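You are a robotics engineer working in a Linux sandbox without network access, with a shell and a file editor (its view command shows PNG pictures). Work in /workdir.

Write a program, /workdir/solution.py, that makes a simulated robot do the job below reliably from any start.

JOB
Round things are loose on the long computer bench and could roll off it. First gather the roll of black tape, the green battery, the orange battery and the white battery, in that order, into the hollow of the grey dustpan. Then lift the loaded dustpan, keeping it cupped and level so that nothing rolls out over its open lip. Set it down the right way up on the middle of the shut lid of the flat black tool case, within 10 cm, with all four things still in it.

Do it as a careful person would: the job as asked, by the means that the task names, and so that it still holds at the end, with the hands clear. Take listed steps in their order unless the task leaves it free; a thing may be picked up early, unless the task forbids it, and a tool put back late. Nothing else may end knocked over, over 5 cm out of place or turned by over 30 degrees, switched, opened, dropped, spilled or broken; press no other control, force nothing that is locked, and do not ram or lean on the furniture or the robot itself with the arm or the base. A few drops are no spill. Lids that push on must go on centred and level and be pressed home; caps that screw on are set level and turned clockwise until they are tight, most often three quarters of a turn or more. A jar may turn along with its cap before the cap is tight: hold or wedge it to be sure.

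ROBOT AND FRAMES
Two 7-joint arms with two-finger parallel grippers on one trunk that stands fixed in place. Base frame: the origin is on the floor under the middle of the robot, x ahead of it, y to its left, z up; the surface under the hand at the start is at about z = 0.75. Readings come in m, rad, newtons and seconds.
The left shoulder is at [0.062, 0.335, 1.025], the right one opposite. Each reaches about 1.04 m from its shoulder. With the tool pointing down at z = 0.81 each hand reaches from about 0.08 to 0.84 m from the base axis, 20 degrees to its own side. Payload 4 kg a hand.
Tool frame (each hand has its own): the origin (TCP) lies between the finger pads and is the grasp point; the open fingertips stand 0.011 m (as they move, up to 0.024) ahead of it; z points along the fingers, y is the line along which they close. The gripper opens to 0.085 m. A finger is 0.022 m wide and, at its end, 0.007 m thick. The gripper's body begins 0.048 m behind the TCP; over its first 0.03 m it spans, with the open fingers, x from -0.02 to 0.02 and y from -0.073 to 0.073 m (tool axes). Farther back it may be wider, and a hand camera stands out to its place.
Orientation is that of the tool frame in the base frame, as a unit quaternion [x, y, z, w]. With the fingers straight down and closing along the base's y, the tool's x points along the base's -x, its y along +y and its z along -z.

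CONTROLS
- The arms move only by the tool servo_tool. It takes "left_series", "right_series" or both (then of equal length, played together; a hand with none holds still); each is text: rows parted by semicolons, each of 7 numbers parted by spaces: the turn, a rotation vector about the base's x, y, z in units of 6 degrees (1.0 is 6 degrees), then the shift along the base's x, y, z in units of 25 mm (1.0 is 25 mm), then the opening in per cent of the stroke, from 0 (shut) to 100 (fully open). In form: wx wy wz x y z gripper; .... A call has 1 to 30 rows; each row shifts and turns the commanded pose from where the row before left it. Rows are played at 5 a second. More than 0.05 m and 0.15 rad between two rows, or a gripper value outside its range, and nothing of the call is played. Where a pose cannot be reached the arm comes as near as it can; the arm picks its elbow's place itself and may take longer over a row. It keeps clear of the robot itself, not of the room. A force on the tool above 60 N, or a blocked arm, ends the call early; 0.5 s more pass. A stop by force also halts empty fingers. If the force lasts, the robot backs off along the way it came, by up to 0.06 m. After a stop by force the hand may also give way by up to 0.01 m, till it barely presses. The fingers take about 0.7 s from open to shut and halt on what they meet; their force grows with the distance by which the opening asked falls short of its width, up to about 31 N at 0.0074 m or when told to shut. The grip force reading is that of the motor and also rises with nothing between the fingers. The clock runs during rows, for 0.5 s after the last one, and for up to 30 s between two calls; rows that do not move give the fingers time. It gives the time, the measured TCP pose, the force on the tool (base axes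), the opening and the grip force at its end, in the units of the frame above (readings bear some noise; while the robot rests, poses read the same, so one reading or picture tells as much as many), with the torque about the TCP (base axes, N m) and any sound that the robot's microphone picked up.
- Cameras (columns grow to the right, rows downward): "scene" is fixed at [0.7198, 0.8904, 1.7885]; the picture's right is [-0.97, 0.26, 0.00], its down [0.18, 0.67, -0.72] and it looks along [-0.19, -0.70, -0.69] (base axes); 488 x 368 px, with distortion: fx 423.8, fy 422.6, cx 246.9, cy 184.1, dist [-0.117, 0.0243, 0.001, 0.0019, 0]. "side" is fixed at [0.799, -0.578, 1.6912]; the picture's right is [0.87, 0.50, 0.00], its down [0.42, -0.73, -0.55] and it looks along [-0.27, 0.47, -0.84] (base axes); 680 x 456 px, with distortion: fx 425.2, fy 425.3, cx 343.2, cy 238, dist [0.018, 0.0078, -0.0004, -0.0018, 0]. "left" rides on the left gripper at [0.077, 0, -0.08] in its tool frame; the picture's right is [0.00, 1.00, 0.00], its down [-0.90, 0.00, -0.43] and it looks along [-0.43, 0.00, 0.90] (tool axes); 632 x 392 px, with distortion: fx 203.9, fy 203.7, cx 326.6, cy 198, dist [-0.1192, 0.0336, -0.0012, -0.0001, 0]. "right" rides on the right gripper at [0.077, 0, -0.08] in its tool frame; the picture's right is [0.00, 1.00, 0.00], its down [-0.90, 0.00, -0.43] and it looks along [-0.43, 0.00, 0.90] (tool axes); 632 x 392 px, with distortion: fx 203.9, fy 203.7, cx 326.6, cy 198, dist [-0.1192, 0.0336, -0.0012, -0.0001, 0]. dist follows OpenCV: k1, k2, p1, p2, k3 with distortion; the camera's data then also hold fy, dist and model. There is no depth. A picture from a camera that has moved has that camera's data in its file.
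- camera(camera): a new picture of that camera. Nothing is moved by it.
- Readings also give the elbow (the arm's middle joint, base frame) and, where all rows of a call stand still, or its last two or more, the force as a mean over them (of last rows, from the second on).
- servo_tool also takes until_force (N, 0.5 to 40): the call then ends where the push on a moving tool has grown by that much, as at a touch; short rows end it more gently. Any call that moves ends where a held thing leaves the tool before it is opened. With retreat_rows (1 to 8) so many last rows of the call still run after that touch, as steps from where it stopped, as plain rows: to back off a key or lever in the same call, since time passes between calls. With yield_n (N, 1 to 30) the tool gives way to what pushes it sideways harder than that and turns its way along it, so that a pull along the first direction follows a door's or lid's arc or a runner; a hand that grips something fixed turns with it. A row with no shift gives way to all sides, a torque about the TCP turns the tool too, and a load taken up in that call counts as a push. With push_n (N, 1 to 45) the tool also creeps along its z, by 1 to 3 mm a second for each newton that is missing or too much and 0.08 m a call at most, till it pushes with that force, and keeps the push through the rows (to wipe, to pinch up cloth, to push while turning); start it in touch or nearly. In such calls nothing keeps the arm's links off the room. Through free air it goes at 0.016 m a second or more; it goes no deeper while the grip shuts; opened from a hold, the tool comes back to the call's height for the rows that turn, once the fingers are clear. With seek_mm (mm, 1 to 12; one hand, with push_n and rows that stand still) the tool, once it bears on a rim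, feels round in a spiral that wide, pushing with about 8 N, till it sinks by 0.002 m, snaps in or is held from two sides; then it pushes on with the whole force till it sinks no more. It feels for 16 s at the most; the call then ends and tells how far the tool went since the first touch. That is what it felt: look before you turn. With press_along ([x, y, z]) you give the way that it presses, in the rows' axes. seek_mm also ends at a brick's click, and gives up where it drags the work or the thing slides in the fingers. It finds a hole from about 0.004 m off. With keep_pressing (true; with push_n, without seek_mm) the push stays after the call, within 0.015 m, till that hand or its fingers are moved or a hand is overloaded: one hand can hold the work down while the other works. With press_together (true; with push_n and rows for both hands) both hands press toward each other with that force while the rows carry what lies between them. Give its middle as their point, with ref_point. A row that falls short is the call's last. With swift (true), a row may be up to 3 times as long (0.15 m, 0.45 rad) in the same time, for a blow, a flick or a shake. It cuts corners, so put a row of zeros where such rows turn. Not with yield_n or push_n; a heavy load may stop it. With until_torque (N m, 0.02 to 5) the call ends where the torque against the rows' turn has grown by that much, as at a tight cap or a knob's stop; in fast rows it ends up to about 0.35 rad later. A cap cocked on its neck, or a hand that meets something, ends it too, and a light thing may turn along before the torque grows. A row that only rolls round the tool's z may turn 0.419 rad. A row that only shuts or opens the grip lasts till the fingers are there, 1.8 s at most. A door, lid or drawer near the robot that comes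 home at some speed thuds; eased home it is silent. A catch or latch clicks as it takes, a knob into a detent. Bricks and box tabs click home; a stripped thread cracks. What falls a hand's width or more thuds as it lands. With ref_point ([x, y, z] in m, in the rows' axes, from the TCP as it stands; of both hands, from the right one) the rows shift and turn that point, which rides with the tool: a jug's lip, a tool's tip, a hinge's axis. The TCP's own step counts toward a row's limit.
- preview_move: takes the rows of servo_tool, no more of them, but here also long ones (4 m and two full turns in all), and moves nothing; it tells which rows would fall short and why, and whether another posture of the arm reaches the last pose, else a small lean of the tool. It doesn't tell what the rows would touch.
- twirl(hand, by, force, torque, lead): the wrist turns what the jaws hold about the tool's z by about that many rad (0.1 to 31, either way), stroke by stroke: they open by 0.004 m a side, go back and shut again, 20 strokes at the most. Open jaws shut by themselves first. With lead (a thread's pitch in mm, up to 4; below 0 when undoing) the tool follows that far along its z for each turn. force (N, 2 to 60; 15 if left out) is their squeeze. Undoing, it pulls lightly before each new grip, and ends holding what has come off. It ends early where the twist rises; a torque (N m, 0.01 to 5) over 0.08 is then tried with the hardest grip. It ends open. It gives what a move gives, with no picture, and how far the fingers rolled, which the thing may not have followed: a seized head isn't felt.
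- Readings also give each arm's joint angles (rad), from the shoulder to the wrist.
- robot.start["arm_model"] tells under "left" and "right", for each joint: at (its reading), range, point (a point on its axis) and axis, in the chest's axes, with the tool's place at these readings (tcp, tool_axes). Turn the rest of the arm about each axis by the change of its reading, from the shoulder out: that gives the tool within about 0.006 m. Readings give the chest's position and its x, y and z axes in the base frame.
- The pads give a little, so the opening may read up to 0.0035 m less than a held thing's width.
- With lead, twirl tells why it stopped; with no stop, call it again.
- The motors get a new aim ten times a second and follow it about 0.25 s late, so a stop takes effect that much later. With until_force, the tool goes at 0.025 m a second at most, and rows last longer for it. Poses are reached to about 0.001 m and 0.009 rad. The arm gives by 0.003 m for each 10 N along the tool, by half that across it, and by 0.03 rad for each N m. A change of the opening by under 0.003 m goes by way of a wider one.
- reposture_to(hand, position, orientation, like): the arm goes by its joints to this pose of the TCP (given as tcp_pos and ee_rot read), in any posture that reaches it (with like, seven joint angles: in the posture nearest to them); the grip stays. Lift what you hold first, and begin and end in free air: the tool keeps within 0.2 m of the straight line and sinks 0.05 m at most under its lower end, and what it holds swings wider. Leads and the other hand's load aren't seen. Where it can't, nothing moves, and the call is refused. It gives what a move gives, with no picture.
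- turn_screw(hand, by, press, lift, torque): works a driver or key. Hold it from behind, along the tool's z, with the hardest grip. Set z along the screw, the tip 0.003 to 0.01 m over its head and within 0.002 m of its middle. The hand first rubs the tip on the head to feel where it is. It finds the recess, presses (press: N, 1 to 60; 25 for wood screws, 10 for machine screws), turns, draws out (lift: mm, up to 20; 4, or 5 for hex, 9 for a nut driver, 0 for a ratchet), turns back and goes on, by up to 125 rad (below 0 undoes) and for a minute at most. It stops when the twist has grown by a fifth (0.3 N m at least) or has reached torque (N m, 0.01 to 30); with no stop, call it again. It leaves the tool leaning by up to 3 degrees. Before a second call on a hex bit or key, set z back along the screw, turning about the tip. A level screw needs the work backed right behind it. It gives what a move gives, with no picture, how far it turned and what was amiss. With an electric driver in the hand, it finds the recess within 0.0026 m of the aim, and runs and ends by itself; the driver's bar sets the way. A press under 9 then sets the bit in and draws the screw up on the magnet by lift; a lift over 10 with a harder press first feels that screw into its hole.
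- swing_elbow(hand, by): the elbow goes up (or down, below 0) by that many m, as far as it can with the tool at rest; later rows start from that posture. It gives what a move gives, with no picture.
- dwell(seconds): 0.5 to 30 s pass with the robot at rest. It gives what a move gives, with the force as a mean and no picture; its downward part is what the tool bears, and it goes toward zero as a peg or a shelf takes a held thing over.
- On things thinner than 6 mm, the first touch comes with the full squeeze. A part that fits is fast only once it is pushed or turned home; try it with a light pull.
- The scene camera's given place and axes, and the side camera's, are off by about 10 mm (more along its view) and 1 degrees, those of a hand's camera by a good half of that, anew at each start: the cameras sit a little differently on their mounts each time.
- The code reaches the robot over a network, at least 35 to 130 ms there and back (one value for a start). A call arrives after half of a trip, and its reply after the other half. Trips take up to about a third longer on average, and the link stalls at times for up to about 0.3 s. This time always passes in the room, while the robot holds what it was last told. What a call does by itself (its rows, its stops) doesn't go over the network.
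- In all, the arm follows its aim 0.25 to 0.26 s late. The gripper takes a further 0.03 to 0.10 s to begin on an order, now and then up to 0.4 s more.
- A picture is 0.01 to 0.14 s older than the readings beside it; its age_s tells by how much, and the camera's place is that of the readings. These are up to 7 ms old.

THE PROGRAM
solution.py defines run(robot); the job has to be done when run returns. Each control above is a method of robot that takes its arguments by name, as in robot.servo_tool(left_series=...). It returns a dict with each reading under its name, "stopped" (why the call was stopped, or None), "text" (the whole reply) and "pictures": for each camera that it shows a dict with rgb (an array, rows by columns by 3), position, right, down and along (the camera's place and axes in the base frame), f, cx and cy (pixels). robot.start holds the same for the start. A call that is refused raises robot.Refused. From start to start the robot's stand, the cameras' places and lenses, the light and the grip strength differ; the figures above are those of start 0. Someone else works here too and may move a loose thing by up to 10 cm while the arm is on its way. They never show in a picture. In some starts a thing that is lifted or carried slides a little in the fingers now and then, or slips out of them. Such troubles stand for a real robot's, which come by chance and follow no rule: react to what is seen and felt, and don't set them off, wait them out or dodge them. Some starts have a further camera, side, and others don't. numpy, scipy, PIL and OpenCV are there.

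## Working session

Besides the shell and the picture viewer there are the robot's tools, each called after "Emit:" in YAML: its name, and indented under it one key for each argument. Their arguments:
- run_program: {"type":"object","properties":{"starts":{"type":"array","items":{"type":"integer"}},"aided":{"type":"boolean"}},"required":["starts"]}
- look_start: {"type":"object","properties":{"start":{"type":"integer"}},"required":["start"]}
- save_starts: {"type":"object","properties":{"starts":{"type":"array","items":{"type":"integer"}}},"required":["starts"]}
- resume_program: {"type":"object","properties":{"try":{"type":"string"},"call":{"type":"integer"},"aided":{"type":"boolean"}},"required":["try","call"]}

Start 0 reads:
clock: 0.0
left_tcp_pos: [0.4542, 0.0721, 1.0371]
left_ee_rot: [0.0, 1.0, 0.0, 0.0]
left_force: [0.6, -0.3, -0.3]
left_moment: [0.03, 0.02, 0.02]
left_grip_width: 0.0854
left_grasp_force: 0.1
left_joint angles: [0.393, 0.419, -0.286, 1.374, 0.117, 1.365, 2.463]
left_elbow: [0.22, 0.2678, 1.4116]
right_tcp_pos: [0.3821, -0.2556, 1.1214]
right_ee_rot: [0.0, 1.0, 0.0, 0.0]
right_force: [1.1, 0.4, -0.6]
right_moment: [0.0, 0.01, 0.01]
right_grip_width: 0.0852
right_grasp_force: 0.1
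right_joint angles: [-0.932, 0.314, -1.527, 1.55, 0.312, 1.576, 2.552]
right_elbow: [0.1234, -0.4373, 1.4253]
chest position: [0.0001, -0.0001, 1.0247]
chest axes: [[1.0, 0.0, 0.0], [0.0, 1.0, 0.0], [0.0, 0.0, 1.0]]
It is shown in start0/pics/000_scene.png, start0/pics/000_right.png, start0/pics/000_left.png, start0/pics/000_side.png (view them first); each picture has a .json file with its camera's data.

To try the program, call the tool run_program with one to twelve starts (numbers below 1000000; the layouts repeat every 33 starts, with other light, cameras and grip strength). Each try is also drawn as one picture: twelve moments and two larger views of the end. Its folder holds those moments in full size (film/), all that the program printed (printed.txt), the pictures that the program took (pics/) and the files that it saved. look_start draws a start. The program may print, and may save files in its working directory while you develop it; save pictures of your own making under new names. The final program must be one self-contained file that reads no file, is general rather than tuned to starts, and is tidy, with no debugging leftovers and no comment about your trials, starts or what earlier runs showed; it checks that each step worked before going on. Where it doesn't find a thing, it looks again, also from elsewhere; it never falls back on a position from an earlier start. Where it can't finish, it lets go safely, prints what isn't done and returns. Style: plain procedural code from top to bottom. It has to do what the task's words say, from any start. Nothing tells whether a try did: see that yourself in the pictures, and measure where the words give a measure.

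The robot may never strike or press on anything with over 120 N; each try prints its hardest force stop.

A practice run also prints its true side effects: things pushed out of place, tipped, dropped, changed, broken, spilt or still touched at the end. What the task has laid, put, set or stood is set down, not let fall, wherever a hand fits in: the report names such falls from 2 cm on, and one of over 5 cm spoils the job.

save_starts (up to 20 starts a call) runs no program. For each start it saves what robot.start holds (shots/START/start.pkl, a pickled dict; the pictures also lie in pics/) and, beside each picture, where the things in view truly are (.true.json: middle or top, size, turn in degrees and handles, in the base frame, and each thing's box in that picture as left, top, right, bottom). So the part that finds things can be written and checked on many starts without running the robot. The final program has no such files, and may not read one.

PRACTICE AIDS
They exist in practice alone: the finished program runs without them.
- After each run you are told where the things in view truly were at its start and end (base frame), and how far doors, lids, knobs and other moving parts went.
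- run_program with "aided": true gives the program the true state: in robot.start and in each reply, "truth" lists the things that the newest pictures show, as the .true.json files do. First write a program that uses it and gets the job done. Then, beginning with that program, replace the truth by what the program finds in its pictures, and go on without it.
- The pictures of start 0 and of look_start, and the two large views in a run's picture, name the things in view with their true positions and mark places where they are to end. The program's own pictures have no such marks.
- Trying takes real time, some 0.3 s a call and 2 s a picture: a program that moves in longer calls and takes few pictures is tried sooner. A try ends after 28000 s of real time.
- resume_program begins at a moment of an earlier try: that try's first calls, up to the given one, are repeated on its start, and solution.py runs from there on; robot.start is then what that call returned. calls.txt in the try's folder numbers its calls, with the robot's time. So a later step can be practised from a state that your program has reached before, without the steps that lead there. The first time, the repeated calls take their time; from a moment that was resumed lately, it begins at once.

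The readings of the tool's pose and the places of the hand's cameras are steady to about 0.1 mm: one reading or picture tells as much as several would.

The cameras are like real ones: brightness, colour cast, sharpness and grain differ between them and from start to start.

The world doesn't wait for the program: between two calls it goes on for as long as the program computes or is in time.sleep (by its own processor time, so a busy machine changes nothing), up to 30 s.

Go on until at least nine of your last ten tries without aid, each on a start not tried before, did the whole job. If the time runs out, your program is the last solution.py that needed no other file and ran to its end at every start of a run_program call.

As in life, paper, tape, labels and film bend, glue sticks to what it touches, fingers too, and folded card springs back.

```bash
cd /workdir; ls -laR . | head -50; nproc; free -g; python3 -c "import sys, numpy, scipy, cv2; print(sys.version, numpy.__version__, scipy.__version__, cv2.__version__)"; pip list 2>/dev/null
```

```text
.:
total 16
drwxr-xr-x  4 agent agent 4096 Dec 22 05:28 .
drwxr-xr-x 22 root  root  4096 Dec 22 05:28 ..
drwxr-xr-x  2 agent agent 4096 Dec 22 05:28 pics
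drwxr-xr-x  3 agent agent 4096 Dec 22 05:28 start0

./pics:
total 8
drwxr-xr-x 2 agent agent 4096 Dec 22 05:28 .
drwxr-xr-x 4 agent agent 4096 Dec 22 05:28 ..

./start0:
total 12
drwxr-xr-x 3 agent agent 4096 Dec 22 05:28 .
drwxr-xr-x 4 agent agent 4096 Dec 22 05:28 ..
drwxr-xr-x 2 agent agent 4096 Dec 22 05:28 pics

./start0/pics:
total 1504
drwxr-xr-x 2 agent agent   4096 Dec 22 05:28 .
drwxr-xr-x 3 agent agent   4096 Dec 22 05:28 ..
-rw-r--r-- 1 agent agent    269 Jan  1  1970 000_left.json
-rw-r--r-- 1 agent agent 346049 Jan  1  1970 000_left.png
-rw-r--r-- 1 agent agent    276 Jan  1  1970 000_right.json
-rw-r--r-- 1 agent agent 344137 Jan  1  1970 000_right.png
-rw-r--r-- 1 agent agent    274 Jan  1  1970 000_scene.json
-rw-r--r-- 1 agent agent 280581 Jan  1  1970 000_scene.png
-rw-r--r-- 1 agent agent    273 Jan  1  1970 000_side.json
-rw-r--r-- 1 agent agent 536462 Jan  1  1970 000_side.png
2
               total        used        free      shared  buff/cache   available
Mem:               3           0           3           0           0           3
Swap:              0           0           0
3.13.15 (main, Aug  5 2026, 12:25:43) [GCC 15.3.0] 2.3.5 1.16.1 4.12.0
```

View /workdir/start0/pics/000_scene.png

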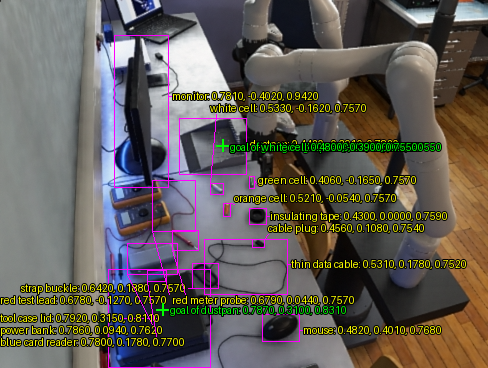

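View /workdir/start0/pics/000_side.png

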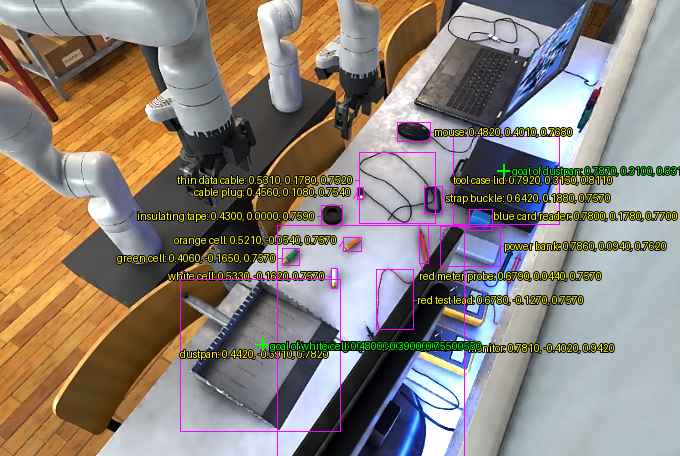

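View /workdir/start0/pics/000_left.png

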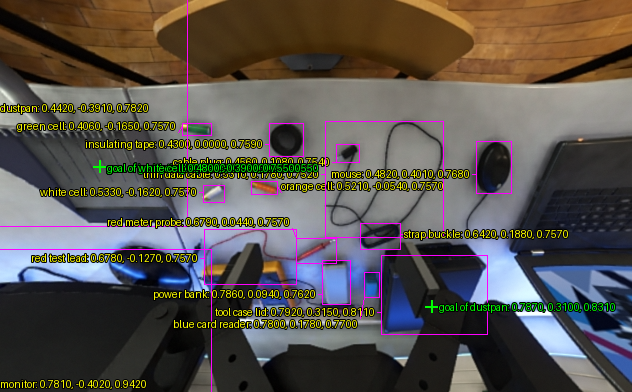

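View /workdir/start0/pics/000_right.png

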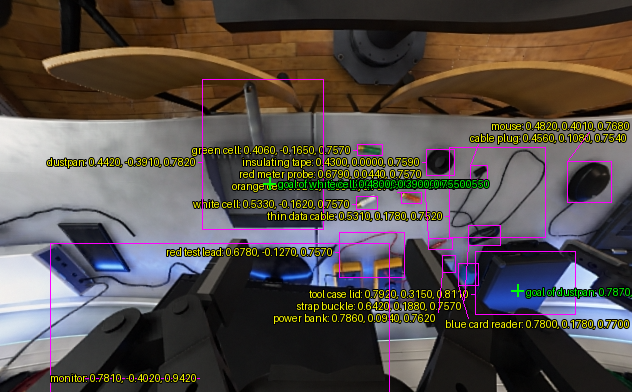

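Emit:
save_starts:
  starts: [0,1,2,3,4,5,6,7,8,9,10,11,12,13,14,15,16,17,18,19]

```text
shots/0: start.pkl, pics/000_scene.true.json, pics/000_right.true.json, pics/000_left.true.json, pics/000_side.true.json
shots/1: start.pkl, pics/000_scene.true.json, pics/000_right.true.json, pics/000_left.true.json, pics/000_side.true.json
shots/2: start.pkl, pics/000_scene.true.json, pics/000_right.true.json, pics/000_left.true.json, pics/000_side.true.json
shots/3: start.pkl, pics/000_scene.true.json, pics/000_right.true.json, pics/000_left.true.json, pics/000_side.true.json
shots/4: start.pkl, pics/000_scene.true.json, pics/000_right.true.json, pics/000_left.true.json, pics/000_side.true.json
shots/5: start.pkl, pics/000_scene.true.json, pics/000_right.true.json, pics/000_left.true.json, pics/000_side.true.json
shots/6: start.pkl, pics/000_scene.true.json, pics/000_right.true.json, pics/000_left.true.json, pics/000_side.true.json
shots/7: start.pkl, pics/000_scene.true.json, pics/000_right.true.json, pics/000_left.true.json, pics/000_side.true.json
shots/8: start.pkl, pics/000_scene.true.json, pics/000_right.true.json, pics/000_left.true.json, pics/000_side.true.json
shots/9: start.pkl, pics/000_scene.true.json, pics/000_right.true.json, pics/000_left.true.json, pics/000_side.true.json
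shots/10: start.pkl, pics/000_scene.true.json, pics/000_right.true.json, pics/000_left.true.json, pics/000_side.true.json
shots/11: start.pkl, pics/000_scene.true.json, pics/000_right.true.json, pics/000_left.true.json, pics/000_side.true.json
shots/12: start.pkl, pics/000_scene.true.json, pics/000_right.true.json, pics/000_left.true.json, pics/000_side.true.json
shots/13: start.pkl, pics/000_scene.true.json, pics/000_right.true.json, pics/000_left.true.json, pics/000_side.true.json
shots/14: start.pkl, pics/000_scene.true.json, pics/000_right.true.json, pics/000_left.true.json, pics/000_side.true.json
shots/15: start.pkl, pics/000_scene.true.json, pics/000_right.true.json, pics/000_left.true.json, pics/000_side.true.json
shots/16: start.pkl, pics/000_scene.true.json, pics/000_right.true.json, pics/000_left.true.json, pics/000_side.true.json
shots/17: start.pkl, pics/000_scene.true.json, pics/000_right.true.json, pics/000_left.true.json, pics/000_side.true.json
shots/18: start.pkl, pics/000_scene.true.json, pics/000_right.true.json, pics/000_left.true.json, pics/000_side.true.json
shots/19: start.pkl, pics/000_scene.true.json, pics/000_right.true.json, pics/000_left.true.json, pics/000_side.true.json
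```

```bash
cd /workdir; cat start0/pics/*.json; ls; ls shots/0 shots/0/pics
```

```text
{"position": [0.3766, 0.0717, 1.1164], "right": [0.0003, 1.0, 0.0001], "down": [0.9029, -0.0002, 0.43], "along": [0.43, -0.0, -0.9029], "f": 203.9, "cx": 326.6, "cy": 198.0, "fy": 203.7, "dist": [-0.1192, 0.0336, -0.0012, -0.0001, 0], "model": "radial", "age_s": 0.047}{"position": [0.3038, -0.2559, 1.2015], "right": [0.0003, 1.0, 0.0003], "down": [0.9025, -0.0003, 0.4307], "along": [0.4307, 0.0002, -0.9025], "f": 203.9, "cx": 326.6, "cy": 198.0, "fy": 203.7, "dist": [-0.1192, 0.0336, -0.0012, -0.0001, 0], "model": "radial", "age_s": 0.031}{"position": [0.7198, 0.8904, 1.7885], "right": [-0.9666, 0.2565, 0.0], "down": [0.1773, 0.6684, -0.7224], "along": [-0.1853, -0.6982, -0.6915], "f": 423.8, "cx": 246.9, "cy": 184.1, "fy": 422.6, "dist": [-0.117, 0.0243, 0.001, 0.0019, 0], "model": "radial", "age_s": 0.049}{"position": [0.799, -0.578, 1.6912], "right": [0.868, 0.4966, 0.0], "down": [0.4162, -0.7275, -0.5455], "along": [-0.2709, 0.4735, -0.8381], "f": 425.2, "cx": 343.2, "cy": 238.0, "fy": 425.3, "dist": [0.018, 0.0078, -0.0004, -0.0018, 0], "model": "radial", "age_s": 0.093}pics
shots
start0
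shots/0:
pics
start.pkl

shots/0/pics:
000_left.json
000_left.png
000_left.true.json
000_right.json
000_right.png
000_right.true.json
000_scene.json
000_scene.png
000_scene.true.json
000_side.json
000_side.png
000_side.true.json
```

```bash
cd /workdir; cat shots/0/pics/000_side.true.json; echo; python3 -c "
import pickle
d=pickle.load(open('shots/0/start.pkl','rb'))
for k,v in d.items():
    if k=='pictures':
        for c,p in v.items():
            print(c,{a:(b if a!='rgb' else b.shape) for a,b in p.items()})
    else: print(k,':',v)
"
```

```text
{"time_s": 0.0, "things": [{"name": "insulating tape", "centre": [0.43, 0.0, 0.759], "size": [0.056, 0.056, 0.019], "yaw": -90.0, "tilt": 0, "foot_top_z": [0.75, 0.769], "box": [321, 205, 342, 225]}, {"name": "dustpan", "top": [0.48, -0.39, 0.755], "size": [0.143, 0.202], "yaw": 0.0}, {"name": "green cell", "centre": [0.406, -0.165, 0.757], "size": [0.014, 0.014, 0.05], "yaw": -10.0, "tilt": 90, "foot_top_z": [0.748, 0.766], "box": [282, 248, 299, 265]}, {"name": "orange cell", "centre": [0.521, -0.054, 0.757], "size": [0.014, 0.014, 0.05], "yaw": -20.0, "tilt": 90, "foot_top_z": [0.748, 0.766], "box": [343, 237, 361, 251]}, {"name": "white cell", "centre": [0.533, -0.162, 0.757], "size": [0.014, 0.014, 0.05], "yaw": 30.0, "tilt": 90, "foot_top_z": [0.748, 0.766], "box": [331, 268, 337, 288]}, {"name": "dustpan", "centre": [0.442, -0.391, 0.782], "size": [0.343, 0.245, 0.064], "yaw": 0.0, "tilt": 0, "foot_top_z": [0.75, 0.814], "handles": [[0.323, -0.392, 0.799]], "box": [180, 279, 340, 431]}, {"name": "tool case lid", "centre": [0.792, 0.315, 0.811], "handles": [[0.674, 0.309, 0.802]], "moves": "turns", "axis": [-0.05, 1.0, 0.0], "pivot": [0.904, 0.321, 0.793], "now": -0.0, "shut_open": [0.0, 100.0], "box": [453, 136, 559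, 224]}, {"name": "cable plug", "centre": [0.456, 0.108, 0.754], "size": [0.04, 0.016, 0.009], "yaw": -55.0, "tilt": 0, "foot_top_z": [0.75, 0.759], "box": [357, 187, 363, 199]}, {"name": "thin data cable", "centre": [0.531, 0.178, 0.752], "corners": [[0.644, 0.196, 0.753], [0.445, 0.287, 0.752], [0.403, 0.199, 0.752], [0.605, 0.081, 0.752]], "top_z": 0.755, "box": [359, 152, 435, 223]}, {"name": "strap buckle", "centre": [0.642, 0.188, 0.757], "size": [0.096, 0.055, 0.013], "yaw": -66.0, "tilt": 5, "foot_top_z": [0.747, 0.767], "box": [424, 186, 442, 213]}, {"name": "red meter probe", "centre": [0.679, 0.044, 0.757], "size": [0.113, 0.015, 0.015], "yaw": 125.0, "tilt": 4, "foot_top_z": [0.748, 0.766], "box": [419, 225, 428, 263]}, {"name": "red test lead", "centre": [0.678, -0.127, 0.757], "corners": [[0.75, -0.212, 0.793], [0.711, -0.003, 0.755], [0.631, -0.072, 0.752], [0.691, -0.221, 0.757]], "top_z": 0.793, "box": [376, 269, 413, 329]}, {"name": "mouse", "centre": [0.482, 0.401, 0.768], "size": [0.062, 0.108, 0.036], "yaw": -78.0, "tilt": 0, "foot_top_z": [0.75, 0.786], "box": [397, 122, 430, 141]}, {"name": "power bank", "centre": [0.786, 0.094, 0.762], "size": [0.062, 0.145, 0.024], "yaw": -85.0, "tilt": 0, "foot_top_z": [0.75, 0.774], "box": [440, 226, 500, 266]}, {"name": "monitor", "centre": [0.781, -0.402, 0.942], "size": [0.498, 0.201, 0.385], "yaw": -95.0, "tilt": 0, "foot_top_z": [0.75, 1.135], "box": [277, 225, 464, 477]}, {"name": "blue card reader", "centre": [0.78, 0.178, 0.77], "size": [0.028, 0.05, 0.04], "yaw": -87.0, "tilt": 0, "foot_top_z": [0.75, 0.79], "box": [469, 209, 492, 230]}]}
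stopped : None
text : clock: 0.0
left_tcp_pos: [0.4542, 0.0721, 1.0371]
left_ee_rot: [0.0, 1.0, 0.0, 0.0]
left_force: [0.6, -0.3, -0.3]
left_moment: [0.03, 0.02, 0.02]
left_grip_width: 0.0854
left_grasp_force: 0.1
left_joint angles: [0.393, 0.419, -0.286, 1.374, 0.117, 1.365, 2.463]
left_elbow: [0.22, 0.2678, 1.4116]
right_tcp_pos: [0.3821, -0.2556, 1.1214]
right_ee_rot: [0.0, 1.0, 0.0, 0.0]
right_force: [1.1, 0.4, -0.6]
right_moment: [0.0, 0.01, 0.01]
right_grip_width: 0.0852
right_grasp_force: 0.1
right_joint angles: [-0.932, 0.314, -1.527, 1.55, 0.312, 1.576, 2.552]
right_elbow: [0.1234, -0.4373, 1.4253]
chest position: [0.0001, -0.0001, 1.0247]
chest axes: [[1.0, 0.0, 0.0], [0.0, 1.0, 0.0], [0.0, 0.0, 1.0]]
clock : 0.0
left_tcp_pos : [0.4542, 0.0721, 1.0371]
left_ee_rot : [0.0, 1.0, 0.0, 0.0]
left_force : [0.6, -0.3, -0.3]
left_moment : [0.03, 0.02, 0.02]
left_grip_width : 0.0854
left_grasp_force : 0.1
left_joint angles : [0.393, 0.419, -0.286, 1.374, 0.117, 1.365, 2.463]
left_elbow : [0.22, 0.2678, 1.4116]
right_tcp_pos : [0.3821, -0.2556, 1.1214]
right_ee_rot : [0.0, 1.0, 0.0, 0.0]
right_force : [1.1, 0.4, -0.6]
right_moment : [0.0, 0.01, 0.01]
right_grip_width : 0.0852
right_grasp_force : 0.1
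right_joint angles : [-0.932, 0.314, -1.527, 1.55, 0.312, 1.576, 2.552]
right_elbow : [0.1234, -0.4373, 1.4253]
chest position : [0.0001, -0.0001, 1.0247]
chest axes : [[1.0, 0.0, 0.0], [0.0, 1.0, 0.0], [0.0, 0.0, 1.0]]
scene {'position': array([0.7198, 0.8904, 1.7885]), 'right': array([-0.9666,  0.2565,  0.    ]), 'down': array([ 0.1773,  0.6684, -0.7224]), 'along': array([-0.1853, -0.6982, -0.6915]), 'f': 423.8, 'cx': 246.9, 'cy': 184.1, 'fy': 422.6, 'dist': array([-0.117 ,  0.0243,  0.001 ,  0.0019,  0.    ]), 'model': 'radial', 'age_s': 0.049, 'rgb': (368, 488, 3)}
right {'position': array([ 0.3038, -0.2559,  1.2015]), 'right': array([3.e-04, 1.e+00, 3.e-04]), 'down': array([ 9.025e-01, -3.000e-04,  4.307e-01]), 'along': array([ 4.307e-01,  2.000e-04, -9.025e-01]), 'f': 203.9, 'cx': 326.6, 'cy': 198.0, 'fy': 203.7, 'dist': array([-1.192e-01,  3.360e-02, -1.200e-03, -1.000e-04,  0.000e+00]), 'model': 'radial', 'age_s': 0.031, 'rgb': (392, 632, 3)}
left {'position': array([0.3766, 0.0717, 1.1164]), 'right': array([3.e-04, 1.e+00, 1.e-04]), 'down': array([ 9.029e-01, -2.000e-04,  4.300e-01]), 'along': array([ 0.43  , -0.    , -0.9029]), 'f': 203.9, 'cx': 326.6, 'cy': 198.0, 'fy': 203.7, 'dist': array([-1.192e-01,  3.360e-02, -1.200e-03, -1.000e-04,  0.000e+00]), 'model': 'radial', 'age_s': 0.047, 'rgb': (392, 632, 3)}
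side {'position': array([ 0.799 , -0.578 ,  1.6912]), 'right': array([0.868 , 0.4966, 0.    ]), 'down': array([ 0.4162, -0.7275, -0.5455]), 'along': array([-0.2709,  0.4735, -0.8381]), 'f': 425.2, 'cx': 343.2, 'cy': 238.0, 'fy': 425.3, 'dist': array([ 0.018 ,  0.0078, -0.0004, -0.0018,  0.    ]), 'model': 'radial', 'age_s': 0.093, 'rgb': (456, 680, 3)}
arm_model : {'left': {'at': [0.39235, 0.41836, -0.28588, 1.37445, 0.11746, 1.36537, 2.46301], 'range': [[-3.05433, 3.05433], [-2.19911, 2.19911], [-3.05433, 3.05433], [0.03491, 2.53073], [-3.05433, 3.05433], [-2.04204, 2.04204], [-3.05433, 3.05433]], 'point': [[0.06, 0.33, -0.1284], [0.0621, 0.335, 0.0], [0.1435, 0.3082, 0.1922], [0.2186, 0.2705, 0.3852], [0.3736, 0.1373, 0.3434], [0.4542, 0.0721, 0.3218], [0.4541, 0.072, 0.1543]], 'axis': [[0.0, 0.0, -1.0], [0.3823, 0.924, 0.0], [0.3754, -0.1553, 0.9137], [0.6049, 0.788, -0.1146], [0.762, -0.6146, -0.204], [0.6279, 0.7783, 0.0001], [0.0001, 0.0001, -1.0]], 'slides': [False, False, False, False, False, False, False], 'tcp': [0.4541, 0.072, 0.0123], 'tool_axes': [[-1.0, 0.0002, -0.0001], [0.0002, 1.0, 0.0001], [0.0001, 0.0001, -1.0]]}, 'right': {'at': [-0.93235, 0.31329, -1.52716, 1.55038, 0.31294, 1.57586, 2.55115], 'range': [[-3.05433, 3.05433], [-2.19911, 2.19911], [-3.05433, 3.05433], [0.03491, 2.53073], [-3.05433, 3.05433], [-2.04204, 2.04204], [-3.05433, 3.05433]], 'point': [[0.06, -0.33, -0.1284], [0.0557, -0.3332, 0.0], [0.0892, -0.3891, 0.2001], [0.1245, -0.4361, 0.4022], [0.2942, -0.315, 0.4055], [0.3821, -0.2559, 0.4061], [0.3821, -0.2556, 0.2386]], 'axis': [[0.0, 0.0, 1.0], [0.803, 0.596, 0.0], [-0.1837, 0.2475, -0.9513], [-0.5314, 0.7892, 0.3079], [-0.8306, -0.5569, -0.006], [-0.5569, 0.8306, 0.0], [-0.0007, -0.0005, 1.0]], 'slides': [False, False, False, False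, False, False, False], 'tcp': [0.3822, -0.2556, 0.0966], 'tool_axes': [[-1.0, -0.0001, -0.0007], [-0.0001, 1.0, 0.0005], [0.0007, 0.0005, -1.0]]}}
```

```bash
cd /workdir; cat > /tmp/t.py <<'E'
import json,glob,pickle
import numpy as np
def truth(s):
    T={}
    for f in glob.glob(f'shots/{s}/pics/*.true.json'):
        j=json.load(open(f))
        for t in (j if isinstance(j,list) else j.get('things',[])):
            T[t['name']]=t
    return T
for s in range(20):
    d=pickle.load(open(f'shots/{s}/start.pkl','rb'))
    print(s,list(d['pictures']),d['left_tcp_pos'],d['right_tcp_pos'],d.get('chest position'))
E
python3 /tmp/t.py
```

```text
0 ['scene', 'right', 'left', 'side'] [0.4542, 0.0721, 1.0371] [0.3821, -0.2556, 1.1214] [0.0001, -0.0001, 1.0247]
1 ['scene', 'right', 'left', 'side'] [0.4404, 0.1322, 1.0958] [0.4303, -0.1622, 1.1108] [0.0001, -0.0002, 1.0249]
2 ['scene', 'right', 'left', 'side'] [0.5181, 0.1632, 1.029] [0.559, -0.4026, 1.0271] [0.0, -0.0001, 1.0248]
3 ['scene', 'right', 'left', 'side'] [0.4543, 0.0712, 1.1091] [0.3917, -0.2412, 1.1205] [0.0002, 0.0002, 1.0247]
4 ['scene', 'right', 'left', 'side'] [0.5123, 0.1811, 1.0264] [0.4226, -0.1815, 1.1215] [0.0, 0.0002, 1.0248]
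5 ['scene', 'right', 'left', 'side'] [0.5105, 0.1862, 1.0494] [0.4119, -0.2043, 1.0839] [0.0001, 0.0, 1.0248]
6 ['scene', 'right', 'left', 'side'] [0.4476, 0.1057, 1.09] [0.4479, -0.3076, 1.0884] [0.0001, 0.0001, 1.0249]
7 ['scene', 'right', 'left', 'side'] [0.4438, 0.1197, 1.119] [0.409, -0.2102, 1.1106] [0.0, 0.0001, 1.0247]
8 ['scene', 'right', 'left', 'side'] [0.4307, 0.1609, 1.1296] [0.4513, -0.3029, 1.0276] [-0.0001, 0.0001, 1.0247]
9 ['scene', 'right', 'left', 'side'] [0.5261, 0.1339, 1.0306] [0.3767, -0.2637, 1.1224] [-0.0001, -0.0002, 1.0248]
10 ['scene', 'right', 'left', 'side'] [0.4296, 0.1638, 1.0669] [0.4719, -0.2696, 1.065] [-0.0, -0.0002, 1.0246]
11 ['scene', 'right', 'left', 'side'] [0.4414, 0.1291, 1.1243] [0.4523, -0.3012, 1.0577] [-0.0001, -0.0, 1.0249]
12 ['scene', 'right', 'left', 'side'] [0.4473, 0.1064, 1.1126] [0.4337, -0.3271, 1.1249] [-0.0, 0.0001, 1.0248]
13 ['scene', 'right', 'left', 'side'] [0.426, 0.173, 1.0893] [0.4004, -0.2261, 1.0967] [0.0001, 0.0001, 1.0247]
14 ['scene', 'right', 'left', 'side'] [0.4444, 0.1181, 1.0399] [0.4631, -0.2842, 1.0927] [0.0, -0.0001, 1.0247]
15 ['scene', 'right', 'left', 'side'] [0.4513, 0.0872, 1.0828] [0.5021, -0.3669, 1.0347] [-0.0, -0.0, 1.0249]
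16 ['scene', 'right', 'left', 'side'] [0.4217, 0.1835, 1.0778] [0.3959, -0.2344, 1.1138] [0.0, 0.0001, 1.0247]
17 ['scene', 'right', 'left', 'side'] [0.5097, 0.1889, 1.031] [0.4878, -0.2399, 1.0557] [0.0, -0.0001, 1.0248]
18 ['scene', 'right', 'left', 'side'] [0.4491, 0.0992, 1.0995] [0.3932, -0.2384, 1.1139] [0.0, -0.0, 1.0248]
19 ['scene', 'right', 'left', 'side'] [0.4298, 0.163, 1.0811] [0.4252, -0.1755, 1.1185] [0.0001, -0.0001, 1.0248]
```

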